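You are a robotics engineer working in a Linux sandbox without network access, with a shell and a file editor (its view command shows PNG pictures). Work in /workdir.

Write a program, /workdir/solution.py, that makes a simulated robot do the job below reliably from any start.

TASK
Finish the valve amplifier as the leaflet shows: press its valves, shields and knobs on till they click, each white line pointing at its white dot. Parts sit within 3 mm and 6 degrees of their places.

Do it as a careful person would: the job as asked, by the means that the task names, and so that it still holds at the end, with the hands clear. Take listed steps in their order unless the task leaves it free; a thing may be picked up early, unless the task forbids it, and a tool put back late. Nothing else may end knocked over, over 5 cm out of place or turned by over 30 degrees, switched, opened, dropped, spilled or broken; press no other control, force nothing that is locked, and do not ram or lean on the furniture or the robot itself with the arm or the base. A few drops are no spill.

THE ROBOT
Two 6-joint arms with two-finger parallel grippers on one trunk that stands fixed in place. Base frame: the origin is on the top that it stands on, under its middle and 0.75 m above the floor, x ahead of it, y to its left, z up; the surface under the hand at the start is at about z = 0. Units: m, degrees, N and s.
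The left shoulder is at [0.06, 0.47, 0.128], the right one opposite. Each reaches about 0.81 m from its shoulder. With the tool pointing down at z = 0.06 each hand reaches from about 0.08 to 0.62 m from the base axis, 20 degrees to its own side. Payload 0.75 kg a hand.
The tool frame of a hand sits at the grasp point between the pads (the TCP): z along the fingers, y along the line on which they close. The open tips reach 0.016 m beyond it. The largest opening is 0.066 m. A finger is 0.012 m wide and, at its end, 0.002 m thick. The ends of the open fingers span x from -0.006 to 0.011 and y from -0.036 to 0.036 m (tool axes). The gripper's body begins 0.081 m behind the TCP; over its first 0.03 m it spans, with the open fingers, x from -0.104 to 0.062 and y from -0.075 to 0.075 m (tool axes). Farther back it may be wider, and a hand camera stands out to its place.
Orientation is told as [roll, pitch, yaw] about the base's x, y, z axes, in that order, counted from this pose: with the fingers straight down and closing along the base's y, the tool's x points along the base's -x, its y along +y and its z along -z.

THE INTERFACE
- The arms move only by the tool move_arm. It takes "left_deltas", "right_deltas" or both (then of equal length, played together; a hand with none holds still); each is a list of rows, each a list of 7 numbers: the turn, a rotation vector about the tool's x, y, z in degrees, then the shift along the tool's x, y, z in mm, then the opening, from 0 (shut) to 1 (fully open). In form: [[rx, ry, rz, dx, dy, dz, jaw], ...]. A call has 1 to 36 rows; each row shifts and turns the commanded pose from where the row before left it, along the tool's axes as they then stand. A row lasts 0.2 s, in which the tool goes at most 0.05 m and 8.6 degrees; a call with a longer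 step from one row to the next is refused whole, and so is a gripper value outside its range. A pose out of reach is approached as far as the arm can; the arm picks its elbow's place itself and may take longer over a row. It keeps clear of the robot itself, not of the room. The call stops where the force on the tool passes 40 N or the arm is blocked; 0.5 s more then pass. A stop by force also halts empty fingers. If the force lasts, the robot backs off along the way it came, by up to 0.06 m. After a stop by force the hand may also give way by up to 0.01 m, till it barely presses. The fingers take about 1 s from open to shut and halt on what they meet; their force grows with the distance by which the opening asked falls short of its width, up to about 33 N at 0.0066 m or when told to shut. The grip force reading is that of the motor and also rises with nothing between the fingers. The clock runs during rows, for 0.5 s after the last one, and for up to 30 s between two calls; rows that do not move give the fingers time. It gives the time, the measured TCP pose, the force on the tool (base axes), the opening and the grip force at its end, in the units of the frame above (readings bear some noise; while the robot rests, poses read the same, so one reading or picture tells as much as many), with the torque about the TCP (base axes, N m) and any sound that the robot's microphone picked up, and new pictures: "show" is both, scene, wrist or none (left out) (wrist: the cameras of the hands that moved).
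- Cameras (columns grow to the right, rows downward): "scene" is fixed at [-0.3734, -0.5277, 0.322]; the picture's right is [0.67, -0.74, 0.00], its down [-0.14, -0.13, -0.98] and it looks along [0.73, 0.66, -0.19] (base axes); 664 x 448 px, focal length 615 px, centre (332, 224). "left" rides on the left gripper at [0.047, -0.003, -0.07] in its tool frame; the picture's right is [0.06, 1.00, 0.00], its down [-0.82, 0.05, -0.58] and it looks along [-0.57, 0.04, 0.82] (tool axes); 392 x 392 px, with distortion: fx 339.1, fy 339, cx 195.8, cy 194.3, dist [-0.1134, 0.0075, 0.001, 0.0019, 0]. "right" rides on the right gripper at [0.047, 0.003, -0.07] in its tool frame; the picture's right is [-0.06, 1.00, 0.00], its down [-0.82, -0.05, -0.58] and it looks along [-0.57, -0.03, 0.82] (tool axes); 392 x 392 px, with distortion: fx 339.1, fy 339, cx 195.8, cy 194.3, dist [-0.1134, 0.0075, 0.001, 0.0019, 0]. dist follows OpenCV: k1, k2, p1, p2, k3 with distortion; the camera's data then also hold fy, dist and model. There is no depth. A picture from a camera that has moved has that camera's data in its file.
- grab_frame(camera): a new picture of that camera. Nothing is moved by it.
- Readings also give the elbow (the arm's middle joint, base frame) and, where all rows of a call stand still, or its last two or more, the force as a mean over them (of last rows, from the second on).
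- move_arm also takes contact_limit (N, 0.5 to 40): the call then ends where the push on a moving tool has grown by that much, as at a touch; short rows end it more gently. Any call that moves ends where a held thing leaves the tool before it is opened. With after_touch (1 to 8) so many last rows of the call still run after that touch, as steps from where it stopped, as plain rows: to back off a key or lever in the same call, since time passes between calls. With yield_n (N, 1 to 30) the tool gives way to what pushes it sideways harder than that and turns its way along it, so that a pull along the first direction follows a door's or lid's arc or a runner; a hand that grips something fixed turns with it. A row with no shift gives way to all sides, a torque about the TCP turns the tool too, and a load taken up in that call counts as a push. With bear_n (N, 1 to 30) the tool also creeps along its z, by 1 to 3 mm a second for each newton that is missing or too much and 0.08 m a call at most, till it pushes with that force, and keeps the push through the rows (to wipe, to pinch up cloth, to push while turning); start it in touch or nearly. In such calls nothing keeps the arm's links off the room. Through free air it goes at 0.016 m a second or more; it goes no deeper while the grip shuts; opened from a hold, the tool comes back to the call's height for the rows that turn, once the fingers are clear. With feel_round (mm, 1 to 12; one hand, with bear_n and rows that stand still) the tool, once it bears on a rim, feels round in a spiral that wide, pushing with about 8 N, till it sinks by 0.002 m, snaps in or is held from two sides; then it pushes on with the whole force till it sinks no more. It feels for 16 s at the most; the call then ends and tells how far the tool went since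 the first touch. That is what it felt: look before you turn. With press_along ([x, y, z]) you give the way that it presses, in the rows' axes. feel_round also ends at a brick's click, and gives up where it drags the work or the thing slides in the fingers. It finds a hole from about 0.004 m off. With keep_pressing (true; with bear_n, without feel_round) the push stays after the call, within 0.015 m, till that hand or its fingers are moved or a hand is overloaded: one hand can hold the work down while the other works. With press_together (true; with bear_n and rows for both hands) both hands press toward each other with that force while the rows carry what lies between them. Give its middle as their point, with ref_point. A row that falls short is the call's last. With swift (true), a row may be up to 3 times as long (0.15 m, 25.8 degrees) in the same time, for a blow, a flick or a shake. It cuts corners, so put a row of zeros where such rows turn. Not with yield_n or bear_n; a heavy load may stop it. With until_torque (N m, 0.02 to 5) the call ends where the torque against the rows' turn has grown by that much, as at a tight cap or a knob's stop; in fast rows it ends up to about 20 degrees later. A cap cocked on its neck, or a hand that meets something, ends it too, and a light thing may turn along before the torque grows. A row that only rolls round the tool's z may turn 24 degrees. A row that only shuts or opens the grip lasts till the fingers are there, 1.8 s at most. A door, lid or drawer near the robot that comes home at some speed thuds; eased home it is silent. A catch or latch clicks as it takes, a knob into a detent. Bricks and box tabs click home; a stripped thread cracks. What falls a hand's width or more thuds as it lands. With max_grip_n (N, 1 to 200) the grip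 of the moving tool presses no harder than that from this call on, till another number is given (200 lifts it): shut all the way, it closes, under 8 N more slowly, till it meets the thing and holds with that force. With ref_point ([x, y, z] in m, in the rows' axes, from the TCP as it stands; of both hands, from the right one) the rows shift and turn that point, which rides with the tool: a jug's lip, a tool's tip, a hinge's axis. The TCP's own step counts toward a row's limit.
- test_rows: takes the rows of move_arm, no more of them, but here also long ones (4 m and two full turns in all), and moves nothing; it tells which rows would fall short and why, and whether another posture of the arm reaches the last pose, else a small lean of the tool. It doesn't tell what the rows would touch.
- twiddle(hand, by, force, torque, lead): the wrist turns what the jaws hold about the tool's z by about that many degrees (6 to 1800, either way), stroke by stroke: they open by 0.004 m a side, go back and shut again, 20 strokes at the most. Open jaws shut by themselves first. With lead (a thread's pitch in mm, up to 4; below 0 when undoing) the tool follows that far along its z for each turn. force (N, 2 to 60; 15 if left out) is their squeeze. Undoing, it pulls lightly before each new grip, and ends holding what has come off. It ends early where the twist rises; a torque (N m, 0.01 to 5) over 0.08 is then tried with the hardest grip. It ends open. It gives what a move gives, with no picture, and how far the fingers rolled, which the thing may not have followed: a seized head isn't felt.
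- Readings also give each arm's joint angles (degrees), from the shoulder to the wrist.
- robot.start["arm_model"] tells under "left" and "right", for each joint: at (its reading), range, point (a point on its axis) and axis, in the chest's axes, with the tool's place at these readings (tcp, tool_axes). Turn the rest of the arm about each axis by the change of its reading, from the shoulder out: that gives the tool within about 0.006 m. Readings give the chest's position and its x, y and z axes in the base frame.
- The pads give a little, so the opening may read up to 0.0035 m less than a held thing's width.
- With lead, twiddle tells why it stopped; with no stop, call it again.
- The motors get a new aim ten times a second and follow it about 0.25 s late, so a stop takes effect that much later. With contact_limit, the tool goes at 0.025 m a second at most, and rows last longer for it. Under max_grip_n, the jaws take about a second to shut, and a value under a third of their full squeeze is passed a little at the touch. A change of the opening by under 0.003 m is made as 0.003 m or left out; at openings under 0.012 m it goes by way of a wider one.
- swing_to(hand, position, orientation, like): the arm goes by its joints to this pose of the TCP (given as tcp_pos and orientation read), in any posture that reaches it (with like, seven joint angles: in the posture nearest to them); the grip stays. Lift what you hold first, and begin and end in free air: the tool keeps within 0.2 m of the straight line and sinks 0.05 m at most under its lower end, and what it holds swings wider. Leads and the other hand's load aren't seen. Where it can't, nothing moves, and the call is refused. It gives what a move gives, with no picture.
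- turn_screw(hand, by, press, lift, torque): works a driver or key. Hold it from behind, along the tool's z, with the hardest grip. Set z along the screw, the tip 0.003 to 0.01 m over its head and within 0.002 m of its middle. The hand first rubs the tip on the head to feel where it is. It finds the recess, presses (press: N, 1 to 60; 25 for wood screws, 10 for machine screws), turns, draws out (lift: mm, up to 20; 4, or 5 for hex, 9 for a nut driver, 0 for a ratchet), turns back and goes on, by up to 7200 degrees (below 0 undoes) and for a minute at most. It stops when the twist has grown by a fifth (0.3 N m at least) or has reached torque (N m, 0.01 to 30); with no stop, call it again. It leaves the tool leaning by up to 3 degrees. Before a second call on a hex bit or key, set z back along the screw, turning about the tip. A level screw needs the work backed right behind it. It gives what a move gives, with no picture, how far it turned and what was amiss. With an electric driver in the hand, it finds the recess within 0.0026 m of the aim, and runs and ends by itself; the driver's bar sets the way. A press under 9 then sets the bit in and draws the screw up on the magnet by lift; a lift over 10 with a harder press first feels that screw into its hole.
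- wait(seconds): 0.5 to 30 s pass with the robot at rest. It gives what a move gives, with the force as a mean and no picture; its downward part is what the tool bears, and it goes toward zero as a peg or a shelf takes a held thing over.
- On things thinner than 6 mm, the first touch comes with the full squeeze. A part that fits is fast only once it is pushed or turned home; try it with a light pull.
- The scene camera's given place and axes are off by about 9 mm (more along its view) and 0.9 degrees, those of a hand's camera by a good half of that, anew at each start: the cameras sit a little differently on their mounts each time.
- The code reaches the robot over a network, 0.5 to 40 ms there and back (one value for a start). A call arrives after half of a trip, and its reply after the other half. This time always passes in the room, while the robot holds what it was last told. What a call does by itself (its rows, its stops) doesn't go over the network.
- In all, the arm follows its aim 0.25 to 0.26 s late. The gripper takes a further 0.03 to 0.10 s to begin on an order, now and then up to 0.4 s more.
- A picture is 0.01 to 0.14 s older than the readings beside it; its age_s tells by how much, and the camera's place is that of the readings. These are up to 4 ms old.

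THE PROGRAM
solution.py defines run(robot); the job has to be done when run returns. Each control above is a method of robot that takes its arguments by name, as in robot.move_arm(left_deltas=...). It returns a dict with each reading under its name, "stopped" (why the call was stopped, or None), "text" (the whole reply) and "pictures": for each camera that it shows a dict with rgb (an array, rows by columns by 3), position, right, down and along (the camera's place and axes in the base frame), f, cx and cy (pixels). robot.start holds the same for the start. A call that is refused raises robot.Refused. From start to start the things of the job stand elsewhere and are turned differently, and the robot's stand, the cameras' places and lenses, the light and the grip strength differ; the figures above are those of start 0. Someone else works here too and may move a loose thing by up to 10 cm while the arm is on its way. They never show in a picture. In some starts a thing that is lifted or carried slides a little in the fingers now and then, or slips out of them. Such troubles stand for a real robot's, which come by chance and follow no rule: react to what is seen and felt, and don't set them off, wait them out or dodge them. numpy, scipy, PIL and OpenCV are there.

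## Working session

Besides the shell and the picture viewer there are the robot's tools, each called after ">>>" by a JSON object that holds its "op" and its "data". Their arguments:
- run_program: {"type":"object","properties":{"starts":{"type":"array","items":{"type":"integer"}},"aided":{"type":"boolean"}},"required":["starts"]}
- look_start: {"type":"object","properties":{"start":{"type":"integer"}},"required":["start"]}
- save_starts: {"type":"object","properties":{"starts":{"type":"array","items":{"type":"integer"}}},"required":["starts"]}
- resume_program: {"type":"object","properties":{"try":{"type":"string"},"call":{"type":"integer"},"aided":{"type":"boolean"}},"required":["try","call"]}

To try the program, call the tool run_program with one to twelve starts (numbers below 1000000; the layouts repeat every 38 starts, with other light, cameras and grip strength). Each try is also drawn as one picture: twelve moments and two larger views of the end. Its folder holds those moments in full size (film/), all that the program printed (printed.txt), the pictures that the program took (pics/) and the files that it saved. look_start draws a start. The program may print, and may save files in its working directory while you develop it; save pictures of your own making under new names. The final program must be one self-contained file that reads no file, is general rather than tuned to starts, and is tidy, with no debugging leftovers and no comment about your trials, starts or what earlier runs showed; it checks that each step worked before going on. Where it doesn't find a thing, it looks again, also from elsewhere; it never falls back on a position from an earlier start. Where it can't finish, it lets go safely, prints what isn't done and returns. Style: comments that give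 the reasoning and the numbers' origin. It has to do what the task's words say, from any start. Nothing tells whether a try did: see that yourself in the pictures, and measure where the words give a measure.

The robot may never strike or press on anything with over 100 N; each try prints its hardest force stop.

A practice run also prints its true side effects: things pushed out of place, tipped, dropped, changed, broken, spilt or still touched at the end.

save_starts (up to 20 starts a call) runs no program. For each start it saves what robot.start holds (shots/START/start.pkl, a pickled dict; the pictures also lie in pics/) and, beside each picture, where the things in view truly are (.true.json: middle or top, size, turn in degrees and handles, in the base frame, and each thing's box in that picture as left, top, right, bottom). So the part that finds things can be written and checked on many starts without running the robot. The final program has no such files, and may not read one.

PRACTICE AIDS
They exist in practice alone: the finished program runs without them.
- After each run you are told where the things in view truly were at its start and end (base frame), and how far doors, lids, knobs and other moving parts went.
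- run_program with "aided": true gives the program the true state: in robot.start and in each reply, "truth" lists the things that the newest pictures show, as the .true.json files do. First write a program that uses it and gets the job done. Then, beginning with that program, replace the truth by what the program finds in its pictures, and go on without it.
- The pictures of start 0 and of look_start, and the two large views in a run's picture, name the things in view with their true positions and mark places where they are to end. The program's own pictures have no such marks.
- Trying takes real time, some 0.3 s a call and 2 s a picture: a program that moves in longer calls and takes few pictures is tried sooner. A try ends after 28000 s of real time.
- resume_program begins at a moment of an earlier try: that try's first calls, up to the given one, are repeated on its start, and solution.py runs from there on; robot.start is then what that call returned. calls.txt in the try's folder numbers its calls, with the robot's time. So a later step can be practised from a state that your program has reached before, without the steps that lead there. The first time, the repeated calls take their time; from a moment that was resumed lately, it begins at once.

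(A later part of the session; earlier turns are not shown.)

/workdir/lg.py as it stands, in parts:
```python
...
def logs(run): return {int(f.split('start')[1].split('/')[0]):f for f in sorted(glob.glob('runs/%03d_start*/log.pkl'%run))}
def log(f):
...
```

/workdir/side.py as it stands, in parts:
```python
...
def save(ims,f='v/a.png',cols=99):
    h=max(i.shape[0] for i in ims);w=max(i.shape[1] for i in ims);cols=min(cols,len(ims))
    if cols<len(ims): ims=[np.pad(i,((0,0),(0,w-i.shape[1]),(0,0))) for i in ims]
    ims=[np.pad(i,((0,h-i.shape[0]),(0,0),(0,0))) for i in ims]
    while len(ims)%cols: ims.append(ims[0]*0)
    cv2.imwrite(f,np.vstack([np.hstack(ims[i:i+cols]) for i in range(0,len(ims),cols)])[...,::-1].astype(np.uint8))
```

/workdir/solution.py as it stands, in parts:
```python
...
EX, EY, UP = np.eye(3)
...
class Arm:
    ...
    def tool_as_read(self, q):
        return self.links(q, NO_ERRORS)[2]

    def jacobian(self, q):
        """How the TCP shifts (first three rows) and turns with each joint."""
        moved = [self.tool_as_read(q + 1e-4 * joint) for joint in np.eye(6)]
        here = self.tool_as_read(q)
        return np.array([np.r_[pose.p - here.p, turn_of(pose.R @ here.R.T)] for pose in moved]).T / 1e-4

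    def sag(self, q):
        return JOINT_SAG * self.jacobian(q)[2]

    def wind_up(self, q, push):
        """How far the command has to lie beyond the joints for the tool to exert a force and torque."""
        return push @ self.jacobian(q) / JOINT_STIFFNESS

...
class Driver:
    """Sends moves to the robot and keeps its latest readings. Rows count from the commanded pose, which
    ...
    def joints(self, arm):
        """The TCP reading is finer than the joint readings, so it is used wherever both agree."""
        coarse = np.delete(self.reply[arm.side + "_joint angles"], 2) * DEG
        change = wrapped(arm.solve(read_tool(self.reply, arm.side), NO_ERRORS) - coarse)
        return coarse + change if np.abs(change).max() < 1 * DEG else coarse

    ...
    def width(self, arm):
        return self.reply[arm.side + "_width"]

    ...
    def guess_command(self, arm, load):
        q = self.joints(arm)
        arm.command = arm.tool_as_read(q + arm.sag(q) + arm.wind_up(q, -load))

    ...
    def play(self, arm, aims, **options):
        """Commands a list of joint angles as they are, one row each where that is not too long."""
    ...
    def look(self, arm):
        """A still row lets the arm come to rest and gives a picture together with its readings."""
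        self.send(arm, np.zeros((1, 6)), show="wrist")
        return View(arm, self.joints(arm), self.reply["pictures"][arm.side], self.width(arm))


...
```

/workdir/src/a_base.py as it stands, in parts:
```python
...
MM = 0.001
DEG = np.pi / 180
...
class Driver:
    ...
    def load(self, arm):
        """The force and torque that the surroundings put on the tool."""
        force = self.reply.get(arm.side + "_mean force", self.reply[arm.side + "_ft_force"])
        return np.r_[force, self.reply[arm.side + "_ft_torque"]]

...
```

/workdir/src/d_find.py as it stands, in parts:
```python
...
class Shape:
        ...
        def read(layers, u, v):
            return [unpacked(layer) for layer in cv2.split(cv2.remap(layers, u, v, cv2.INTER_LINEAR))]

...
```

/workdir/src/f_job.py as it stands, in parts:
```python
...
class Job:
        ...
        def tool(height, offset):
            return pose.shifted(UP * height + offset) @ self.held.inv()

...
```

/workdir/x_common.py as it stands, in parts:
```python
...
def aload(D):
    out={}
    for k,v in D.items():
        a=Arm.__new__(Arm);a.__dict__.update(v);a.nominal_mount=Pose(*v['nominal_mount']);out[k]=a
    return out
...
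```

>>> {"op": "run_program", "data": {"starts": [3,25,10,1,0,4], "aided": true}}

```text
start 3: the program ran to its end; ended at 1504 s after 740 calls; force stops 0; side effects: none; picture: runs/027_start3/film.png
truly, at the start (base frame, m): valve amplifier middle [0.345, 0.069, 0.051], turned -87.0 degrees; short valve middle [0.26, 0.296, 0.045], turned -90.0 degrees; short valve middle [0.26, 0.234, 0.045], turned -90.0 degrees; tall valve middle [0.354, 0.359, 0.015], turned 82.0 degrees; tall valve middle [0.33, 0.234, 0.058], turned -90.0 degrees; valve shield middle [0.348, -0.112, 0.046], turned -81.0 degrees; valve shield middle [0.321, -0.174, 0.027], turned -58.0 degrees; pointer knob middle [0.244, -0.123, 0.017], turned -81.0 degrees; pointer knob middle [0.286, -0.069, 0.011], turned -7.0 degrees; pointer knob middle [0.24, -0.202, 0.017], turned -161.0 degrees; valve board middle [0.295, 0.265, 0.012], turned -90.0 degrees; knob board middle [0.304, -0.153, 0.004], turned -81.0 degrees; amplifier leaflet middle [0.584, -0.002, 0.133], turned -97.0 degrees; orange t-shirt middle [0.385, 0.519, 0.034], its own corners (two of the hem, then the upper outer ends) [[0.464, 0.523, 0.001], [0.394, 0.511, 0.001], [0.331, 0.614, 0.001], [0.438, 0.457, 0.001]], the middle of its top edge [0.304, 0.531, 0.01], 17% lying open; red plug middle [0.262, -0.291, 0.007], turned 90.0 degrees; red plug middle [0.262, -0.333, 0.007], turned 90.0 degrees
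truly, at the end (base frame, m): valve amplifier middle [0.345, 0.068, 0.051], turned -86.0 degrees; tall valve middle [0.347, -0.007, 0.099], turned -84.0 degrees; tall valve middle [0.344, 0.042, 0.099], turned -86.0 degrees; valve shield middle [0.341, 0.093, 0.088], turned -138.0 degrees; valve shield middle [0.338, 0.143, 0.088], turned -85.0 degrees; pointer knob middle [0.281, 0.126, 0.061], turned -90.0 degrees; pointer knob middle [0.289, 0.002, 0.061], turned -87.0 degrees; pointer knob middle [0.285, 0.064, 0.061], turned -86.0 degrees; synthesizer tune knob middle [0.358, -0.496, 0.064], turned to 135.0 degrees (shut 0.0, open 270.0); synthesizer speed knob middle [0.358, -0.552, 0.064], turned to 135.0 degrees (shut 0.0, open 270.0); synthesizer decay knob middle [0.358, -0.608, 0.064], turned to 135.0 degrees (shut 0.0, open 270.0); patch synthesizer middle [0.302, -0.58, 0.029], turned -90.0 degrees; orange t-shirt middle [0.384, 0.519, 0.034], its own corners (two of the hem, then the upper outer ends) [[0.464, 0.523, 0.001], [0.394, 0.511, 0.001], [0.331, 0.614, 0.001], [0.438, 0.457, 0.001]], the middle of its top edge [0.304, 0.53, 0.01], 17% lying open; green plug middle [0.262, -0.416, 0.007], turned 90.0 degrees; green plug middle [0.262, -0.374, 0.007], turned 90.0 degrees; synthesizer level knob middle [0.358, -0.664, 0.064], turned to 135.0 degrees (shut 0.0, open 270.0)
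truly, parts that move: synthesizer tune knob turns from 0 (shut) to 270 (open) degrees: 135 at the start, 135 to 135 on the way, 135 at the end; synthesizer speed knob turns from 0 (shut) to 270 (open) degrees: 135 at the start, 135 to 135 on the way, 135 at the end; synthesizer decay knob turns from 0 (shut) to 270 (open) degrees: 135 at the start, 135 to 135 on the way, 135 at the end; synthesizer level knob turns from 0 (shut) to 270 (open) degrees: 135 at the start, 135 to 135 on the way, 135 at the end
Setback: there is no way there.
END fitted 9 cpu 137 MB 489

start 25: the program ran to its end; ended at 1130 s after 535 calls; force stops 0; side effects: none; picture: runs/027_start25/film.png
truly, at the start (base frame, m): valve amplifier middle [0.312, 0.071, 0.051], turned 1.0 degrees; short valve middle [0.261, 0.277, 0.045], turned -89.0 degrees; short valve middle [0.262, 0.215, 0.045], turned -89.0 degrees; tall valve middle [0.331, 0.278, 0.058], turned -89.0 degrees; tall valve middle [0.332, 0.216, 0.058], turned -89.0 degrees; valve shield middle [0.428, -0.122, 0.019], turned -5.0 degrees; valve shield middle [0.388, -0.246, 0.018], turned -63.0 degrees; pointer knob middle [0.223, -0.13, 0.017], turned 148.0 degrees; pointer knob middle [0.312, -0.124, 0.017], turned 8.0 degrees; pointer knob middle [0.234, -0.201, 0.017], turned -96.0 degrees; valve board middle [0.296, 0.246, 0.012], turned -89.0 degrees; knob board middle [0.293, -0.167, 0.004], turned -96.0 degrees; red plug middle [0.262, -0.291, 0.007], turned 90.0 degrees; red patch lead middle [0.392, -0.312, 0.003]; amplifier leaflet middle [0.58, 0.087, 0.133], turned -90.0 degrees; red plug middle [0.262, -0.333, 0.007], turned 90.0 degrees
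truly, at the end (base frame, m): valve amplifier middle [0.312, 0.071, 0.051], turned 1.0 degrees; short valve middle [0.287, 0.068, 0.086], turned 0.0 degrees; short valve middle [0.237, 0.068, 0.086], turned 0.0 degrees; tall valve middle [0.338, 0.069, 0.099], turned 0.0 degrees; tall valve middle [0.387, 0.069, 0.099], turned 1.0 degrees; valve shield middle [0.287, 0.068, 0.088], turned -107.0 degrees; valve shield middle [0.237, 0.068, 0.088], turned 19.0 degrees; pointer knob middle [0.251, 0.01, 0.061], turned 0.0 degrees; pointer knob middle [0.375, 0.011, 0.061], turned 0.0 degrees; pointer knob middle [0.313, 0.011, 0.061], turned 1.0 degrees; synthesizer tune knob middle [0.358, -0.496, 0.064], turned to 135.0 degrees (shut 0.0, open 270.0); synthesizer speed knob middle [0.358, -0.552, 0.064], turned to 135.0 degrees (shut 0.0, open 270.0); synthesizer decay knob middle [0.358, -0.608, 0.064], turned to 135.0 degrees (shut 0.0, open 270.0); patch synthesizer middle [0.302, -0.58, 0.029], turned -90.0 degrees; green plug middle [0.262, -0.416, 0.007], turned 90.0 degrees; green plug middle [0.262, -0.374, 0.007], turned 90.0 degrees
truly, parts that move: synthesizer tune knob turns from 0 (shut) to 270 (open) degrees: 135 at the start, 135 to 135 on the way, 135 at the end; synthesizer speed knob turns from 0 (shut) to 270 (open) degrees: 135 at the start, 135 to 135 on the way, 135 at the end; synthesizer decay knob turns from 0 (shut) to 270 (open) degrees: 135 at the start, 135 to 135 on the way, 135 at the end
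Setback: the fingers met something beside a shield.
END fitted 9 cpu 103 MB 491

start 10: the program ran to its end; ended at 1501 s after 704 calls; force stops 0; side effects: none; picture: runs/027_start10/film.png
truly, at the start (base frame, m): valve amplifier middle [0.305, 0.05, 0.051], turned -90.0 degrees; short valve middle [0.268, 0.299, 0.045], turned -91.0 degrees; short valve middle [0.266, 0.237, 0.045], turned -91.0 degrees; tall valve middle [0.343, 0.345, 0.015], turned -102.0 degrees; tall valve middle [0.326, 0.187, 0.015], turned -94.0 degrees; valve shield middle [0.353, -0.118, 0.026], turned 165.0 degrees; valve shield middle [0.351, -0.229, 0.026], turned -22.0 degrees; pointer knob middle [0.218, -0.121, 0.017], turned -50.0 degrees; pointer knob middle [0.283, -0.147, 0.017], turned -173.0 degrees; pointer knob middle [0.232, -0.191, 0.017], turned -115.0 degrees; knob board middle [0.288, -0.171, 0.004], turned -81.0 degrees; valve board middle [0.302, 0.267, 0.012], turned -91.0 degrees; amplifier leaflet middle [0.564, 0.125, 0.133], turned -86.0 degrees; red plug middle [0.262, -0.291, 0.007], turned 90.0 degrees; red patch lead middle [0.392, -0.312, 0.003]; red plug middle [0.262, -0.333, 0.007], turned 90.0 degrees
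truly, at the end (base frame, m): valve amplifier middle [0.305, 0.05, 0.051], turned -90.0 degrees; short valve middle [0.303, 0.075, 0.086], turned -89.0 degrees; short valve middle [0.303, 0.125, 0.086], turned -89.0 degrees; tall valve middle [0.303, 0.024, 0.099], turned -88.0 degrees; tall valve middle [0.303, -0.025, 0.099], turned -88.0 degrees; valve shield middle [0.303, 0.075, 0.088], turned -102.0 degrees; valve shield middle [0.303, 0.125, 0.088], turned -175.0 degrees; pointer knob middle [0.245, 0.112, 0.061], turned -89.0 degrees; pointer knob middle [0.245, 0.05, 0.061], turned -90.0 degrees; pointer knob middle [0.245, -0.012, 0.061], turned -90.0 degrees; synthesizer tune knob middle [0.358, -0.496, 0.064], turned to 135.0 degrees (shut 0.0, open 270.0); synthesizer speed knob middle [0.358, -0.552, 0.064], turned to 135.0 degrees (shut 0.0, open 270.0); synthesizer decay knob middle [0.358, -0.608, 0.064], turned to 135.0 degrees (shut 0.0, open 270.0); patch synthesizer middle [0.302, -0.58, 0.029], turned -90.0 degrees; green plug middle [0.262, -0.416, 0.007], turned 90.0 degrees; orange t-shirt middle [0.384, 0.519, 0.034], its own corners (two of the hem, then the upper outer ends) [[0.464, 0.523, 0.001], [0.393, 0.511, 0.001], [0.331, 0.614, 0.001], [0.438, 0.458, 0.001]], the middle of its top edge [0.304, 0.531, 0.01], 17% lying open
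truly, parts that move: synthesizer tune knob turns from 0 (shut) to 270 (open) degrees: 135 at the start, 135 to 135 on the way, 135 at the end; synthesizer speed knob turns from 0 (shut) to 270 (open) degrees: 135 at the start, 135 to 135 on the way, 135 at the end; synthesizer decay knob turns from 0 (shut) to 270 (open) degrees: 135 at the start, 135 to 135 on the way, 135 at the end
END fitted 9 cpu 160 MB 505

start 1: the program ran to its end; ended at 2482 s after 1250 calls; force stops 0; side effects: none; picture: runs/027_start1/film.png
truly, at the start (base frame, m): valve amplifier middle [0.305, 0.05, 0.051], turned -90.0 degrees; short valve middle [0.218, 0.381, 0.015], turned 97.0 degrees; short valve middle [0.279, 0.187, 0.015], turned -82.0 degrees; tall valve middle [0.33, 0.296, 0.058], turned -90.0 degrees; tall valve middle [0.345, 0.18, 0.049], turned 75.0 degrees; valve shield middle [0.373, -0.128, 0.026], turned 3.0 degrees; valve shield middle [0.319, -0.218, 0.027], turned 65.0 degrees; pointer knob middle [0.232, -0.122, 0.017], turned -92.0 degrees; pointer knob middle [0.285, -0.084, 0.011], turned 177.0 degrees; pointer knob middle [0.207, -0.188, 0.017], turned -43.0 degrees; knob board middle [0.286, -0.163, 0.004], turned -92.0 degrees; valve board middle [0.295, 0.265, 0.012], turned -90.0 degrees; red plug middle [0.262, -0.291, 0.007], turned 90.0 degrees; amplifier leaflet middle [0.574, 0.167, 0.133], turned -87.0 degrees; red patch lead middle [0.391, -0.312, 0.003]; red plug middle [0.262, -0.333, 0.007], turned 90.0 degrees
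truly, at the end (base frame, m): valve amplifier middle [0.305, 0.05, 0.051], turned -90.0 degrees; short valve middle [0.303, 0.125, 0.086], turned -91.0 degrees; short valve middle [0.303, 0.075, 0.086], turned -90.0 degrees; tall valve middle [0.303, 0.024, 0.099], turned -93.0 degrees; tall valve middle [0.303, -0.025, 0.099], turned -90.0 degrees; valve shield middle [0.303, 0.125, 0.089], turned 14.0 degrees; valve shield middle [0.303, 0.075, 0.089], turned -78.0 degrees; pointer knob middle [0.245, 0.05, 0.061], turned -90.0 degrees; pointer knob middle [0.245, -0.012, 0.061], turned -89.0 degrees; pointer knob middle [0.245, 0.112, 0.061], turned -88.0 degrees; synthesizer tune knob middle [0.358, -0.496, 0.064], turned to 135.0 degrees (shut 0.0, open 270.0); synthesizer speed knob middle [0.358, -0.552, 0.064], turned to 135.0 degrees (shut 0.0, open 270.0); synthesizer decay knob middle [0.358, -0.608, 0.064], turned to 135.0 degrees (shut 0.0, open 270.0); orange t-shirt middle [0.385, 0.519, 0.034], its own corners (two of the hem, then the upper outer ends) [[0.464, 0.523, 0.001], [0.394, 0.511, 0.001], [0.331, 0.614, 0.001], [0.438, 0.457, 0.001]], the middle of its top edge [0.304, 0.531, 0.01], 17% lying open; patch synthesizer middle [0.302, -0.58, 0.029], turned -90.0 degrees; green plug middle [0.262, -0.416, 0.007], turned 90.0 degrees
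truly, parts that move: synthesizer tune knob turns from 0 (shut) to 270 (open) degrees: 135 at the start, 135 to 135 on the way, 135 at the end; synthesizer speed knob turns from 0 (shut) to 270 (open) degrees: 135 at the start, 135 to 135 on the way, 135 at the end; synthesizer decay knob turns from 0 (shut) to 270 (open) degrees: 135 at the start, 135 to 135 on the way, 135 at the end
Setback: a short valve is not where it was.
END fitted 9 cpu 244 MB 502

start 0: the program ran to its end; ended at 950 s after 366 calls; force stops 0; side effects: none; picture: runs/027_start0/film.png
truly, at the start (base frame, m): valve amplifier middle [0.272, 0.054, 0.051], turned -92.0 degrees; short valve middle [0.186, 0.321, 0.015], turned 172.0 degrees; short valve middle [0.268, 0.238, 0.045], turned -95.0 degrees; tall valve middle [0.36, 0.426, 0.015], turned -106.0 degrees; tall valve middle [0.338, 0.232, 0.058], turned -95.0 degrees; valve shield middle [0.337, -0.159, 0.027], turned 156.0 degrees; valve shield middle [0.352, -0.262, 0.019], turned -90.0 degrees; pointer knob middle [0.207, -0.119, 0.017], turned -117.0 degrees; pointer knob middle [0.257, -0.117, 0.017], turned -168.0 degrees; pointer knob middle [0.223, -0.233, 0.017], turned -47.0 degrees; amplifier leaflet middle [0.541, -0.011, 0.133], turned -92.0 degrees; knob board middle [0.274, -0.167, 0.004], turned -86.0 degrees; valve board middle [0.306, 0.266, 0.012], turned -95.0 degrees; red plug middle [0.262, -0.291, 0.007], turned 90.0 degrees; red patch lead middle [0.391, -0.312, 0.003]; red plug middle [0.262, -0.333, 0.007], turned 90.0 degrees
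truly, at the end (base frame, m): valve amplifier middle [0.272, 0.054, 0.051], turned -92.0 degrees; short valve middle [0.186, 0.321, 0.015], turned 172.0 degrees; short valve middle [0.273, 0.129, 0.086], turned -93.0 degrees; tall valve middle [0.36, 0.426, 0.015], turned -106.0 degrees; tall valve middle [0.337, 0.232, 0.058], turned -95.0 degrees; valve shield middle [0.337, -0.159, 0.027], turned 156.0 degrees; valve shield middle [0.352, -0.262, 0.019], turned -90.0 degrees; pointer knob middle [0.207, -0.119, 0.017], turned -117.0 degrees; pointer knob middle [0.257, -0.117, 0.017], turned -168.0 degrees; pointer knob middle [0.223, -0.233, 0.017], turned -47.0 degrees; valve board middle [0.305, 0.266, 0.012], turned -95.0 degrees; orange t-shirt middle [0.385, 0.519, 0.034], its own corners (two of the hem, then the upper outer ends) [[0.464, 0.523, 0.001], [0.394, 0.511, 0.001], [0.331, 0.614, 0.001], [0.438, 0.457, 0.001]], the middle of its top edge [0.304, 0.531, 0.01], 17% lying open; synthesizer tune knob middle [0.358, -0.496, 0.064], turned to 135.0 degrees (shut 0.0, open 270.0); synthesizer speed knob middle [0.358, -0.552, 0.064], turned to 135.0 degrees (shut 0.0, open 270.0); synthesizer decay knob middle [0.358, -0.608, 0.064], turned to 135.0 degrees (shut 0.0, open 270.0); patch synthesizer middle [0.302, -0.58, 0.029], turned -90.0 degrees
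truly, parts that move: synthesizer tune knob turns from 0 (shut) to 270 (open) degrees: 135 at the start, 135 to 135 on the way, 135 at the end; synthesizer speed knob turns from 0 (shut) to 270 (open) degrees: 135 at the start, 135 to 135 on the way, 135 at the end; synthesizer decay knob turns from 0 (shut) to 270 (open) degrees: 135 at the start, 135 to 135 on the way, 135 at the end
Setback: the fingers met something beside a short valve.
Setback: the fingers met something beside a short valve.
Setback: the fingers met something beside a short valve.
Setback: the fingers met something beside a short valve.
Setback: the fingers met something beside a short valve.
Setback: the fingers met something beside a short valve.
Setback: the fingers met something beside a short valve.
Setback: the fingers met something beside a short valve.
END fitted 1 cpu 114 MB 422

start 4: the program ran to its end; ended at 8725 s after 3318 calls; force stops 42, the hardest at 62 N; side effects: valve shield on the floor; green patch b was pushed out of place; red patch a was pushed out of place; green patch a was pushed out of place; red patch b was pushed out of place; red patch was pushed out of place; picture: runs/027_start4/film.png
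truly, at the start (base frame, m): valve amplifier middle [0.306, 0.058, 0.051], turned -19.0 degrees; short valve middle [0.26, 0.296, 0.045], turned -90.0 degrees; short valve middle [0.26, 0.234, 0.045], turned -90.0 degrees; tall valve middle [0.33, 0.296, 0.058], turned -90.0 degrees; tall valve middle [0.33, 0.234, 0.058], turned -90.0 degrees; valve shield middle [0.361, -0.161, 0.046], turned -94.0 degrees; valve shield middle [0.356, -0.229, 0.046], turned -94.0 degrees; pointer knob middle [0.237, -0.163, 0.017], turned 163.0 degrees; pointer knob middle [0.297, -0.191, 0.017], turned -94.0 degrees; pointer knob middle [0.205, -0.204, 0.011], turned 89.0 degrees; knob board middle [0.309, -0.192, 0.004], turned -94.0 degrees; valve board middle [0.295, 0.265, 0.012], turned -90.0 degrees; amplifier leaflet middle [0.595, 0.032, 0.133], turned -85.0 degrees; red plug middle [0.262, -0.291, 0.007], turned 90.0 degrees; red patch lead middle [0.392, -0.312, 0.003]; red plug middle [0.262, -0.333, 0.007], turned 90.0 degrees
truly, at the end (base frame, m): valve amplifier middle [0.293, -0.102, 0.051], turned -13.0 degrees; short valve middle [0.269, -0.098, 0.087], turned -9.0 degrees; short valve middle [0.331, -0.364, 0.022], turned -140.0 degrees; valve shield middle [0.273, -0.415, 0.046], turned -121.0 degrees; pointer knob middle [0.191, -0.307, 0.017], turned 137.0 degrees; pointer knob middle [0.229, -0.355, 0.017], turned -122.0 degrees; pointer knob middle [0.168, -0.308, 0.011], turned 61.0 degrees; orange t-shirt middle [0.384, 0.519, 0.033], its own corners (two of the hem, then the upper outer ends) [[0.464, 0.523, 0.001], [0.393, 0.511, 0.001], [0.331, 0.614, 0.001], [0.438, 0.458, 0.001]], the middle of its top edge [0.304, 0.531, 0.01], 17% lying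 open; synthesizer tune knob middle [0.353, -0.506, 0.064], turned to 135.0 degrees (shut 0.0, open 270.0); synthesizer speed knob middle [0.355, -0.561, 0.064], turned to 135.0 degrees (shut 0.0, open 270.0); green plug middle [0.21, -0.447, 0.019], turned 99.0 degrees; red plug middle [0.225, -0.424, 0.015], turned 76.0 degrees; synthesizer decay knob middle [0.357, -0.617, 0.064], turned to 135.0 degrees (shut 0.0, open 270.0); green plug middle [0.213, -0.456, 0.008], turned 84.0 degrees; red plug middle [0.22, -0.435, 0.007], turned 63.0 degrees; patch synthesizer middle [0.3, -0.592, 0.029], turned -88.0 degrees
truly, parts that move: synthesizer tune knob turns from 0 (shut) to 270 (open) degrees: 135 at the start, 135 to 135 on the way, 135 at the end; synthesizer speed knob turns from 0 (shut) to 270 (open) degrees: 135 at the start, 135 to 135 on the way, 135 at the end; synthesizer decay knob turns from 0 (shut) to 270 (open) degrees: 135 at the start, 135 to 135 on the way, 135 at the end
Setback: a shield is not where it was.
Setback: no shield is to be seen.
Setback: no shield is to be seen.
Setback: no shield is to be seen.
Setback: no shield is to be seen.
Setback: no shield is to be seen.
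Setback: no shield is to be seen.
Setback: no shield is to be seen.
END fitted 5 cpu 1800 MB 474
```

```bash
cd /workdir; sed -n '24,50p' runs/027_start4/log.txt | cut -c1-330; grep -c STOP runs/027_start4/log.txt; echo; sed -n 1,20p runs/027_start0/log.txt | cut -c1-300
```

```text
 663 100 plan shield right c1.8 r5.0 h63 b9 p-15 roll56 g7.3 > GOAL [276.  65.  88.] cpu 75
 693 103    pre0.20 [closed w35.8 e1.3,0.4,0.3 t0/0] [lifted w35.8 e0.6,-0.1,0.1 t0/0]
 719 104   HEARD pop
 723 105   HEARD pop
 725 105   STOP slide withdraw stopped in row 2 (right hand): the force on the tool passed its limit at 40 N (the readings are from after the stop); the commanded pose is now the measured one clock: 725.0 left_tcp_pos: [0.2646, 0.4707, 0.3203] left_orientation: [0.0, -5.2, -0.5] left_ft_force: [-0.2, -1.1, -0.1] left_ft_torque: 
 725 105    [hover w35.8 e0.6,-0.7,0.4 t0/0] 65:56.5 47:41.6 33:24.2 15:7.6 2:1.4 F16:14 F21:15 F26:18 F30:25 F33:33 F36:-0 [pressed w35.8 e-3.0,-2.2,-15.9 t1/10]
 726 106   put e0.7,-17.8,-1.0 t0/0 FITTED
 730 106   STOP go view_of stopped in row 13 (right hand): the force on the tool passed its limit at 48 N (the readings are from after the stop); the commanded pose is now the measured one clock: 730.0 left_tcp_pos: [0.2646, 0.4706, 0.3203] left_orientation: [0.0, -5.2, -0.5] left_ft_force: [-0.2, 0.0, 0.1] left_ft_torque: [-0.0
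 735 107   STOP go view_of stopped in row 7 (right hand): the force on the tool passed its limit at 50 N (the readings are from after the stop); the commanded pose is now the measured one clock: 734.6 left_tcp_pos: [0.2646, 0.4706, 0.3204] left_orientation: [0.0, -5.2, -0.5] left_ft_force: [-0.6, -0.1, 0.3] left_ft_torque: [0.02
 736 107   STOP go view_of stopped in row 6 (right hand): the force on the tool passed its limit at 57 N (the readings are from after the stop); the commanded pose is now the measured one clock: 736.2 left_tcp_pos: [0.2646, 0.4706, 0.3204] left_orientation: [0.0, -5.2, -0.5] left_ft_force: [0.3, 0.0, -0.2] left_ft_torque: [0.04,
 737 107   STOP go view_of stopped in row 4 (right hand): the force on the tool passed its limit at 46 N (the readings are from after the stop); the commanded pose is now the measured one clock: 737.4 left_tcp_pos: [0.2646, 0.4706, 0.3204] left_orientation: [0.0, -5.2, -0.5] left_ft_force: [0.1, 0.2, -0.1] left_ft_torque: [-0.02
 739 107   HEARD pop
 739 107   STOP go view_of stopped in row 4 (right hand): the force on the tool passed its limit at 62 N (the readings are from after the stop); the commanded pose is now the measured one clock: 738.6 left_tcp_pos: [0.2646, 0.4706, 0.3204] left_orientation: [0.0, -5.2, -0.5] left_ft_force: [0.1, 0.5, 0.1] left_ft_torque: [-0.02,
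 751 110 examine shield [ 358. -219.   36.] n 4 q-0.09 f87  e48.6,-3.1,-53.2 t173/0 GONE
 751 110 SETBACK a shield is not where it was
 888 142 search
 932 144   HEARD pop
 992 156   STOP go view_of stopped in row 7 (right hand): the force on the tool passed its limit at 41 N (the readings are from after the stop); the commanded pose is now the measured one clock: 991.5 left_tcp_pos: [0.2648, 0.472, 0.3204] left_orientation: [-0.2, -5.2, -0.3] left_ft_force: [-0.5, 0.1, 0.1] left_ft_torque: [0.02,
1268 202   STOP go view_of stopped in row 5 (right hand): the force on the tool passed its limit at 47 N (the readings are from after the stop); the commanded pose is now the measured one clock: 1267.6 left_tcp_pos: [0.263, 0.4726, 0.32] left_orientation: [-0.1, -5.2, -0.5] left_ft_force: [-0.6, -0.9, 0.7] left_ft_torque: [-0.01
1298 206 examine shield [ 348. -404.   46.] n 4 q0.26 f292  e2.1,0.4,0.2 t0/0 GONE
1339 213   STOP go view_of stopped in row 8 (right hand): the force on the tool passed its limit at 43 N (the readings are from after the stop); the commanded pose is now the measured one clock: 1339.4 left_tcp_pos: [0.263, 0.4726, 0.3199] left_orientation: [-0.1, -5.2, -0.5] left_ft_force: [0.0, -0.4, -0.1] left_ft_torque: [0.0
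1380 222 examine shield [ 348. -404.   46.] n 4 q0.31 f303  e2.2,0.2,0.5 t0/0 GONE
1664 276 searched ['shield', 'knob']
1664 276 search
1691 280   STOP go view_of stopped in row 8 (right hand): the force on the tool passed its limit at 55 N (the readings are from after the stop); the commanded pose is now the measured one clock: 1690.6 left_tcp_pos: [0.2634, 0.4725, 0.3206] left_orientation: [0.0, -5.4, -0.7] left_ft_force: [-1.5, 0.2, -1.3] left_ft_torque: [-0.
1835 310 examine knob [ 229. -329.   17.] n 4 q0.18 f69 l0.48 e1.2,-1.0,0.3 t0/0 y0.3 GONE
1924 324   STOP go view_of stopped in row 26 (right hand): the arm was blocked (hand on something outside); the commanded pose is now the measured one clock: 1924.3 left_tcp_pos: [0.2631, 0.474, 0.3216] left_orientation: [-0.1, -5.6, -0.6] left_ft_force: [-0.4, 0.3, 0.7] left_ft_torque: [0.0, -0.03,  [ 34.   9. 111.  69.  23. -2
53

 183  19 cal [0.27 0.06 0.  ] cpu 10
 323  51 survey [1, 1, 1] tal0:0.26 sho0:0.28 tal90:0.13 sho91:0.16 shi91:0.23 shi90:0.19 kno2:0.32 kno2:0.29 kno2:0.22  cpu 56
 373  55 examine short valve [267. 241.  44.] n 4 q0.25 f394 l0.66 e-0.4,-0.2,-0.6 t0/0 y0.4 
 373  55 plan short valve left c0.0 r5.9 h37 b6 p-0 roll180 g5.9 > GOAL [273. 132.  86.] cpu 59
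 397  58    pre0.27 [closed w27.8 e-0.3,-0.2,-0.6 t0/0 y0.4] [lifted w27.8 e-1.0,0.6,-0.3 t0/0 y-0.5]
 425  62    [L0.0 c0.94 e-0.4,0.7,0.2 t0/0 y0.1] 8:5.8 2:1.1 [L1.2 c0.89 e-0.5,0.7,-0.2 t0/0 y0.0] [L0.2 c0.89 e-0.5,0.7,-0.2 t0/0 y1.6] F16:16 F21:22 F26:25 [pressed w27.8 e-0.4,-0.2,-0.7 t0/0 y1.9]
 426  63   put e-0.4,0.0,0.0 t0/0 y1.0 FITTED
 451  67 examine short valve [184. 323.  15.] n 4 q0.21 f586  e-0.9,-0.5,0.1 t90/92 
 451  67 plan short valve left c6.1 r4.7 h39 b7 p40 roll270 g7.2 > UP [341. 298.  45.] cpu 64
 483  72 examine short valve [184. 323.  15.] n 4 q0.20 f552  e-1.0,-0.8,-0.0 t89/92 
 494  72   STOP slide sink None clock: 493.9 left_tcp_pos: [0.1888, 0.3296, 0.0597] left_orientation: [3.6, -50.0, -104.4] left_ft_force: [1.2, -0.8, 4.2] left_ft_torque: [-0.13, 0.1 [  -4.  -15.  159.   55.   65. -145.]
 495  72   STOP slide sink None clock: 494.7 left_tcp_pos: [0.1887, 0.3296, 0.0596] left_orientation: [3.5, -50.0, -104.3] left_ft_force: [0.8, 0.3, 4.1] left_ft_torque: [-0.12, 0.13 [  -4.  -15.  159.   55.   65. -145.]
 495  72    pre0.00
 495  72 SETBACK the fingers met something beside a short valve
 500  72   STOP go view_of None clock: 500.3 left_tcp_pos: [0.1977, 0.3678, 0.0572] left_orientation: [-15.7, -26.3, -89.7] left_ft_force: [0.3, 0.4, 3.1] left_ft_torque: [-0.1, 0.21 [   5.  -17.  149.   30.   66. -105.]
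 521  76 examine short valve [184. 323.  15.] n 4 q0.20 f585  e-1.0,-0.7,0.3 t90/92 
 521  76 plan short valve left c6.2 r4.3 h36 b6 p41 roll270 g7.2 > UP [341. 298.  45.] cpu 71
 554  81 examine short valve [184. 323.  15.] n 4 q0.20 f659  e-1.0,-0.3,0.1 t89/92 
 563  81   STOP slide sink None clock: 563.0 left_tcp_pos: [0.1877, 0.3251, 0.056] left_orientation: [2.6, -50.0, -102.9] left_ft_force: [1.3, 1.2, 2.6] left_ft_torque: [-0.12, 0.11, [  -2.  -14.  160.   57.   64. -145.]
 564  81   STOP slide sink None clock: 563.7 left_tcp_pos: [0.1874, 0.325, 0.0556] left_orientation: [2.5, -50.0, -102.8] left_ft_force: [1.8, 0.9, 2.7] left_ft_torque: [-0.16, 0.11, [  -2.  -14.  160.   57.   63. -145.]
```

```bash
cd /workdir; export OMP_NUM_THREADS=1 OPENBLAS_NUM_THREADS=1; awk '$2+0>700 || $3+0>700' runs/027_start4/calls.txt | head -0; grep -n "" runs/027_start4/calls.txt | sed -n '1,3p' | cut -c1-250; grep -E " 7(0[5-9]|1[0-9]|2[0-6])\." runs/027_start4/calls.txt | cut -c1-200; cat > t21.py <<'E'
import sys
exec(open('lg.py').read())
f=logs(int(sys.argv[1]))[int(sys.argv[2])];arms,sc,V=log(f);ims=[]
for n in map(int,sys.argv[3:]):
    v=V[n-1];im=np.clip(255*(v.rgb/255)**.8,0,255).astype(np.uint8);cv2.putText(im,'%d %s'%(n,v.tag),(4,14),0,.5,(255,255,0),1);ims.append(im)
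save(ims,cols=4)
E
python3 t21.py 27 4 103 104 105 106; python3 - <<'E'
exec(open('lg.py').read())
D=pickle.load(open(logs(27)[4],'rb'));arms=aload(D['arms'])
for m in D['M']:
    if 695<m['t1']<727: a=arms[m['side']];t=a.tool(m['q1']);print('%.0f'%m['t1'],m['who'],(t.p/MM).round(1),((t.p-a.tool(m['path'][-1]).p)/MM).round(1),t.R[:,2].round(2),(m['q1']/DEG).round(),m['F'].round(1))
for v in D['V'][103:107]: print(v['t'],(arms[v['side']].tool(v['q']).p/MM).round(1),[(t['name'],t['centre'],t.get('tilt')) for t in v['truth'] if 'amp' in t['name'] or 'short' in t['name'] or 'shield' in t['name']])
E
```

```text
1:1 2.8 s move_arm
2:2 6.3 s move_arm
3:3 9.9 s move_arm
320 706.2 s move_arm
321 707.5 s move_arm
322 708.8 s move_arm
323 710.1 s move_arm
324 711.7 s move_arm
325 713.0 s move_arm
326 714.3 s move_arm
327 715.6 s move_arm
328 717.0 s move_arm
329 718.3 s move_arm
330 719.4 s move_arm
331 720.8 s move_arm
332 721.5 s move_arm
333 723.0 s move_arm
334 724.1 s move_arm
335 725.0 s move_arm
336 725.7 s move_arm
337 726.8 s move_arm
698 go [278.9  65.6 195. ] [ 2.9  0.5 -6.4] [ 0.2   0.15 -0.97] [71. 44. 30. -9. 93. 31.] [ 4.6 12.1  3.1 -0.1  0.1  0. ]
699 slide [277.8  65.5 198.9] [ 1.8  0.4 -4.4] [ 0.21  0.15 -0.97] [ 71.  43.  30. -10.  93.  31.] [ 5.3 14.4  4.9 -0.2  0.  -0. ]
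701 settle [276.6  65.6 188.2] [ 0.6  0.6 -9.1] [ 0.2   0.15 -0.97] [71. 42. 34. -9. 91. 31.] [ 6.7 18.4  4.5 -0.2  0.  -0. ]
702 settle [276.3  64.  191.9] [ 0.3 -1.1 -5.4] [ 0.21  0.15 -0.97] [ 71.  42.  34. -10.  91.  31.] [ 2.5  5.9  0.   0.2 -0.1  0. ]
704 settle [276.2  64.5 192.3] [ 0.2 -0.6 -5.1] [ 0.21  0.15 -0.97] [ 71.  42.  34. -10.  91.  31.] [ 6.1 17.1  5.  -0.2  0.  -0.1]
705 settle [275.2  64.2 193.5] [-0.8 -0.9 -3.8] [ 0.2   0.15 -0.97] [71. 42. 34. -9. 91. 31.] [-2.2 -6.  -5.6  0.1 -0.1  0. ]
706 settle [275.9  64.1 200.1] [-0.1 -1.   2.7] [ 0.21  0.16 -0.97] [ 71.  42.  32. -10.  92.  31.] [ -4.  -10.9  -6.    0.2  -0.    0. ]
708 slide [276.6  66.2 179.8] [ 0.6  1.1 -8.5] [ 0.2   0.15 -0.97] [ 71.  42.  37. -10.  88.  31.] [ 6.8 18.4  3.7 -0.2  0.  -0.1]
709 slide [276.6  65.9 164.9] [ 0.6  0.8 -5.9] [ 0.2   0.15 -0.97] [ 71.  41.  42. -10.  85.  32.] [ 2.6  7.1  0.  -0.1  0.  -0. ]
710 slide [276.4  65.8 147.5] [ 0.4  0.7 -8.4] [ 0.2   0.15 -0.97] [71. 40. 46. -9. 81. 32.] [ 5.5 16.3  2.9 -0.2  0.1 -0. ]
712 slide [276.2  64.9 131. ] [ 0.2 -0.2 -7.5] [ 0.2   0.15 -0.97] [ 71.  40.  50. -10.  77.  33.] [ 1.3  6.4 -2.2  0.3 -0.   0.1]
713 slide [275.6  64.8 124.8] [-0.4 -0.2 -0.6] [ 0.21  0.15 -0.97] [ 71.  39.  52. -10.  75.  33.] [-1.6 -2.3 -1.2  0.1 -0.   0. ]
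725 slide [283.4  97.3 128.2] [  0.7   7.1 -33.5] [ 0.25  0.29 -0.92] [ 71.  40.  51. -10.  66.  36.] [ 1.6  5.2  2.1  0.1  0.  -0. ]
699.5 [277.8  65.4 198.7] [('valve amplifier', [0.306, 0.059, 0.051], 0), ('short valve', [0.282, 0.065, 0.086], 0), ('short valve', [0.234, 0.081, 0.086], 0), ('valve shield', [0.283, 0.065, 0.163], 0), ('valve shield', [0.356, -0.229, 0.046], 0)]
721.5 [277.7  67.6 110.4] [('valve amplifier', [0.306, 0.059, 0.051], 0), ('short valve', [0.284, 0.067, 0.088], 7), ('short valve', [0.234, 0.082, 0.086], 0), ('valve shield', [0.286, 0.069, 0.091], 10), ('valve shield', [0.356, -0.229, 0.046], 0)]
725.7 [282.5  96.9 127.7] [('valve amplifier', [0.304, 0.073, 0.051], 0), ('short valve', [0.281, 0.082, 0.087], 0), ('short valve', [0.235, 0.103, 0.086], 0), ('valve shield', [0.281, 0.082, 0.089], 0), ('valve shield', [0.356, -0.229, 0.046], 0)]
732.6 [ 278.4 -268.5  176.3] [('valve amplifier', [0.302, -0.238, 0.08], 24), ('short valve', [0.276, -0.252, 0.112], 24), ('short valve', [0.226, -0.247, 0.111], 24), ('valve shield', [0.275, -0.255, 0.114], 28), ('valve shield', [0.348, -0.403, 0.046], 0)]
```

View /workdir/v/a.png

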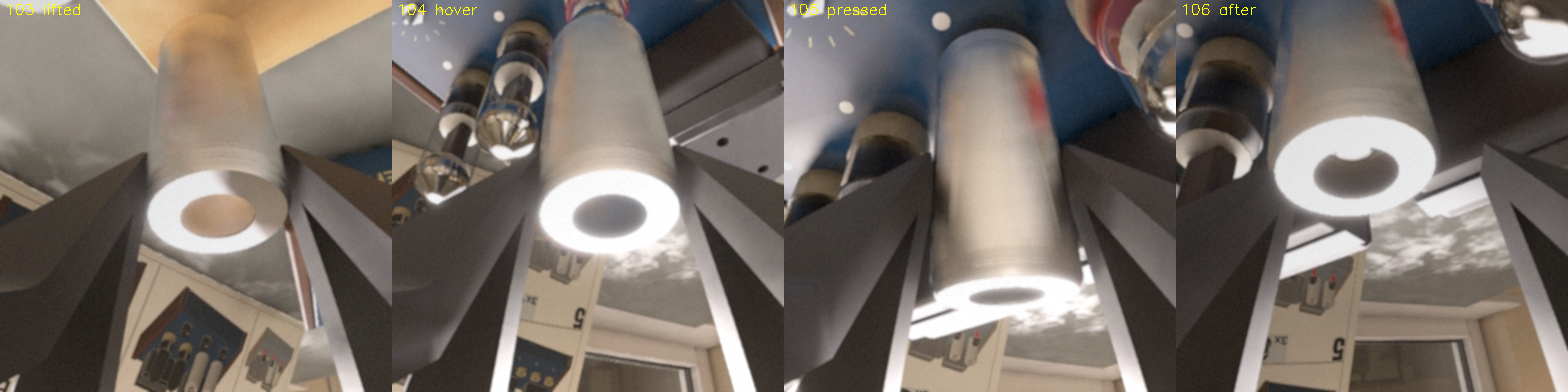

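```bash
cd /workdir; cat x_common.py | head -60; cat > e17.py <<'E'

def run(robot):
    np.set_printoptions(precision=1,suppress=True,linewidth=200)
    D=pickle.load(open('/workdir/runs/027_start4/log.pkl','rb'));d=Driver(robot);arm=d.arms['right'];arm.errors=D['arms']['right']['errors'];arm.opening=0
    m=[m for m in D['M'] if abs(m['t1']-713)<.5][0];arm.trim=m['trim'];q=m['path'][-1];arm.command=arm.tool_as_read(q+arm.sag(q)+arm.trim)
    def rep(tag):
        d.look(arm);t=d.tool(arm);print(tag,t.p/MM,(t.R[:,2]*100),d.load(arm)[:3],'w%.1f g%.1f'%(d.width(arm)/MM,d.reply['right_grip_force']),d.heard,[(t['centre'],t['tilt']) for t in d.reply['truth'] if 'shield' in t['name'] and t['centre'][1]>0])
    rep('start')
    for F in (16,21,26,30):
        q=d.joints(arm);d.play(arm,[q+arm.sag(q)+arm.trim+arm.wind_up(q,np.r_[-UP*F,0,0,0])]*4);rep(F)
E
cat src/*.py x_common.py e17.py > solution.py
```

```text
import pickle,time
np.set_printoptions(precision=4,suppress=True,linewidth=200)
HP=np.array([[0,.036,.016],[0,-.036,.016],[.06,0,-.07],[-.104,.03,-.095],[-.104,-.03,-.095],[.03,.075,-.081],[.03,-.075,-.081],[-.03,.075,-.081],[-.03,-.075,-.081],[0,0,-.2]])
def high(arm,q0,q,zmin=0.135):
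    if q0 is q: zmin+=0.012
    for t in np.linspace(0.1,1,10 if q0 is not q else 1):
        P=arm.tool(q0+(q-q0)*t)@HP
        if P[:,2].min()<zmin or (P[:,0]-np.maximum(P[:,2],0)*0.45).max()>0.40 or np.hypot(P[:,0],P[:,1]).min()<0.13: return False
    return True
def gohigh(d,arm,q,z=0.135):
    if high(arm,d.joints(arm),q,z): return d.follow(arm,[q])
    for k in range(300):
        rng=np.random.default_rng(k);m=(d.joints(arm)+q)/2+rng.normal(size=6)*0.25
        if arm.reach(arm.tool(m)) is not None and high(arm,d.joints(arm),m,z) and high(arm,m,q,z): return d.follow(arm,[m,q])
    print('no path');return False
def do_cal(d,n=9,verbose=False):
    for arm in d.arms.values(): d.follow(arm,[PARKED])
    amp=None;S=[];rng=np.random.default_rng(0)
    for arm in d.arms.values():
        s=1 if arm.side=='left' else -1
        if amp is None:
            q=arm.reach(aimed(arm,np.array([0.27,0.14,0.38]),np.array([0.31,0.05,0.05]),np.pi/2));gohigh(d,arm,q)
            v=d.look(arm);amp=search_amp(v);print('amp',amp and amp.p)
            amp=flat_pose(*amp.p[:2],np.arctan2(amp.R[1,0],amp.R[0,0]))
        C=[]
        while len(C)<150:
            tgt=amp@np.array([0,-0.03,DECK]);el=rng.uniform(0,38)*DEG
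            eye=tgt+rng.uniform(.17,.3)*(np.sin(el)*heading(rng.uniform(0,6.28))+np.cos(el)*UP)
            q=arm.reach(aimed(arm,eye,tgt,rng.uniform(0,6.28)),2*DEG)
            if q is not None and abs(q[3])<1.9 and q[2]>30*DEG and high(arm,q,q): C.append(q)
        C=np.array(C);Wt=np.array([2,2,1.5,1,1.3,0.6]);ch=[int(np.argmin(np.abs(C[:,3])+np.abs(C[:,5])))]
        while len(ch)<n: ch.append(int(np.argmax(np.min(np.linalg.norm((C[:,None]-C[ch][None])*Wt,axis=2),1))))
        while ch:
            k=min(ch,key=lambda i:np.abs(C[i]-d.joints(arm)).max());ch.remove(k)
            if not gohigh(d,arm,C[k]): print('fail');continue
            v=d.look(arm);a,pl,px=track_amp(v,amp,20*MM)
            if len(pl)<12:
                a=search_amp(v)
                if a is not None: a,pl,px=track_amp(v,a,3*MM)
            if verbose: print(arm.side,len(pl),(C[k]-v.q)/DEG)
            if len(pl)>=12: S.append((v,v.camera.inv()@a));amp,m=calibrate(list(d.arms.values()),amp,S)
        gohigh(d,arm,PARKED)
    print('cal',len(S),np.median(m)/MM,m.max()/MM,amp.p,np.arctan2(amp.R[1,0],amp.R[0,0])/DEG)
    for arm in d.arms.values(): print(arm.side,(arm.errors[:6]/DEG).round(1),(arm.errors[6:9]/MM).round(1),(arm.errors[9:14]/DEG).round(1),(arm.errors[14:]/MM).round(1))
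    return amp,S
def vdump(v): return dict(side=v.arm.side,q=v.q,width=v.width,pic=dict(rgb=v.rgb.astype(np.uint8),f=v.focal[0],fy=v.focal[1],cx=v.centre[0],cy=v.centre[1],dist=v.dist))
def adump(d): return {s:dict(a.__dict__,command=None,nominal_mount=(a.nominal_mount.R,a.nominal_mount.p)) for s,a in d.arms.items()}

def aload(D):
    out={}
    for k,v in D.items():
        a=Arm.__new__(Arm);a.__dict__.update(v);a.nominal_mount=Pose(*v['nominal_mount']);out[k]=a
    return out
def vload(arms,v): return View(arms[v['side']],v['q'],v['pic'],v['width'])
def use_cal(d,f):
    D=pickle.load(open(f,'rb'))
    for s,a in D['arms'].items(): d.arms[s].errors=a['errors']
    return Pose(*D['amp'])
def down(p,h): return Pose(axes_from(-UP,heading(h)),p)
```

>>> {"op": "resume_program", "data": {"try": "027_start4", "call": 325, "aided": true}}

```text
start 4: the program crashed; ended at 713 s after 0 calls; force stops 0; side effects: valve shield is still touched; picture: runs/028_start4/film.png
truly, at the start (base frame, m): valve amplifier middle [0.306, 0.058, 0.051], turned -19.0 degrees; short valve middle [0.26, 0.296, 0.045], turned -90.0 degrees; short valve middle [0.26, 0.234, 0.045], turned -90.0 degrees; tall valve middle [0.33, 0.296, 0.058], turned -90.0 degrees; tall valve middle [0.33, 0.234, 0.058], turned -90.0 degrees; valve shield middle [0.361, -0.161, 0.046], turned -94.0 degrees; valve shield middle [0.356, -0.229, 0.046], turned -94.0 degrees; pointer knob middle [0.237, -0.163, 0.017], turned 163.0 degrees; pointer knob middle [0.297, -0.191, 0.017], turned -94.0 degrees; pointer knob middle [0.205, -0.204, 0.011], turned 89.0 degrees; knob board middle [0.309, -0.192, 0.004], turned -94.0 degrees; valve board middle [0.295, 0.265, 0.012],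 turned -90.0 degrees; amplifier leaflet middle [0.595, 0.032, 0.133], turned -85.0 degrees; red plug middle [0.262, -0.291, 0.007], turned 90.0 degrees; red patch lead middle [0.392, -0.312, 0.003]; red plug middle [0.262, -0.333, 0.007], turned 90.0 degrees
truly, at the end (base frame, m): valve amplifier middle [0.306, 0.059, 0.051], turned -19.0 degrees; short valve middle [0.282, 0.065, 0.086], turned -19.0 degrees; short valve middle [0.234, 0.081, 0.086], turned -19.0 degrees; tall valve middle [0.376, 0.032, 0.099], turned -19.0 degrees; tall valve middle [0.33, 0.048, 0.099], turned -19.0 degrees; valve shield middle [0.282, 0.065, 0.089], turned -113.0 degrees; valve shield middle [0.356, -0.229, 0.046], turned -94.0 degrees; pointer knob middle [0.238, -0.163, 0.017], turned 163.0 degrees; pointer knob middle [0.297, -0.191, 0.017], turned -94.0 degrees; pointer knob middle [0.205, -0.204, 0.011], turned 89.0 degrees; valve board middle [0.293, 0.266, 0.012], turned -90.0 degrees; knob board middle [0.309, -0.192, 0.004], turned -94.0 degrees; amplifier leaflet middle [0.595, 0.032, 0.133], turned -85.0 degrees; orange t-shirt middle [0.384, 0.519, 0.034], its own corners (two of the hem, then the upper outer ends) [[0.464, 0.523, 0.001], [0.393, 0.511, 0.001], [0.331, 0.614, 0.001], [0.438, 0.458, 0.001]], the middle of its top edge [0.304, 0.531, 0.01], 17% lying open; red plug middle [0.262, -0.291, 0.007], turned 90.0 degrees; red patch lead middle [0.392, -0.312, 0.003]
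truly, parts that move: synthesizer tune knob turns from 0 (shut) to 270 (open) degrees: 135 at the start, 135 to 135 on the way, 135 at the end; synthesizer speed knob turns from 0 (shut) to 270 (open) degrees: 135 at the start, 135 to 135 on the way, 135 at the end; synthesizer decay knob turns from 0 (shut) to 270 (open) degrees: 135 at the start, 135 to 135 on the way, 135 at the end
Traceback (most recent call last):
  File "solution.py", line 1857, in run
    D=pickle.load(open('/workdir/runs/027_start4/log.pkl','rb'));d=Driver(robot);arm=d.arms['right'];arm.errors=D['arms']['right']['errors'];arm.opening=0
                                                                   ~~~~~~^^^^^^^
  File "solution.py", line 206, in __init__
    self.arms = {side: Arm(side, robot.start) for side in SIDES}
                       ~~~^^^^^^^^^^^^^^^^^^^
  File "solution.py", line 131, in __init__
    self.nominal_mount = read_tool(start, side).inv() @ read_camera(start["pictures"][side])
                                                                    ~~~~~~~~~~~~~~~~~^^^^^^
KeyError: 'left'
```

```bash
cd /workdir; cat >> x_common.py <<'E'
def resumed(robot,f):
    D=pickle.load(open('/workdir/runs/'+f+'/log.pkl','rb'));d=Driver.__new__(Driver);d.robot=robot;d.reply=robot.start;d.heard='';d.arms=aload(D['arms'])
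    for a in d.arms.values(): d.guess_command(a,np.zeros(6));a.opening=d.width(a)
    m=min(D['M'],key=lambda m:abs(m['t1']-d.reply['clock']));arm=d.arms[m['side']]
    if abs(m['t1']-d.reply['clock'])<.3: arm.trim=m['trim'];q=m['path'][-1];arm.command=arm.tool_as_read(q+arm.sag(q)+arm.trim)
    if m['held']: arm.opening=0
    return d,arm,D
E
cat > e17.py <<'E'

def run(robot):
    np.set_printoptions(precision=1,suppress=True,linewidth=200)
    d,arm,D=resumed(robot,'027_start4')
    def rep(tag):
        d.look(arm);t=d.tool(arm);print(tag,t.p/MM,(t.R[:,2]*100),d.load(arm)[:3],'w%.1f g%.1f'%(d.width(arm)/MM,d.reply['right_grip_force']),d.heard,[(t['centre'],t['tilt']) for t in d.reply['truth'] if 'shield' in t['name'] and t['centre'][1]>0])
    rep('start');print(np.array([arm.jacobian(d.joints(arm))[:3]@arm.wind_up(d.joints(arm),e) for e in np.eye(6)[:3]])/MM*10)
    for F in (16,21,26,30):
        q=d.joints(arm);d.play(arm,[q+arm.sag(q)+arm.trim+arm.wind_up(q,np.r_[-UP*F,0,0,0])]*4);rep(F)
E
cat src/*.py x_common.py e17.py > solution.py
```

```text
(no output)
```

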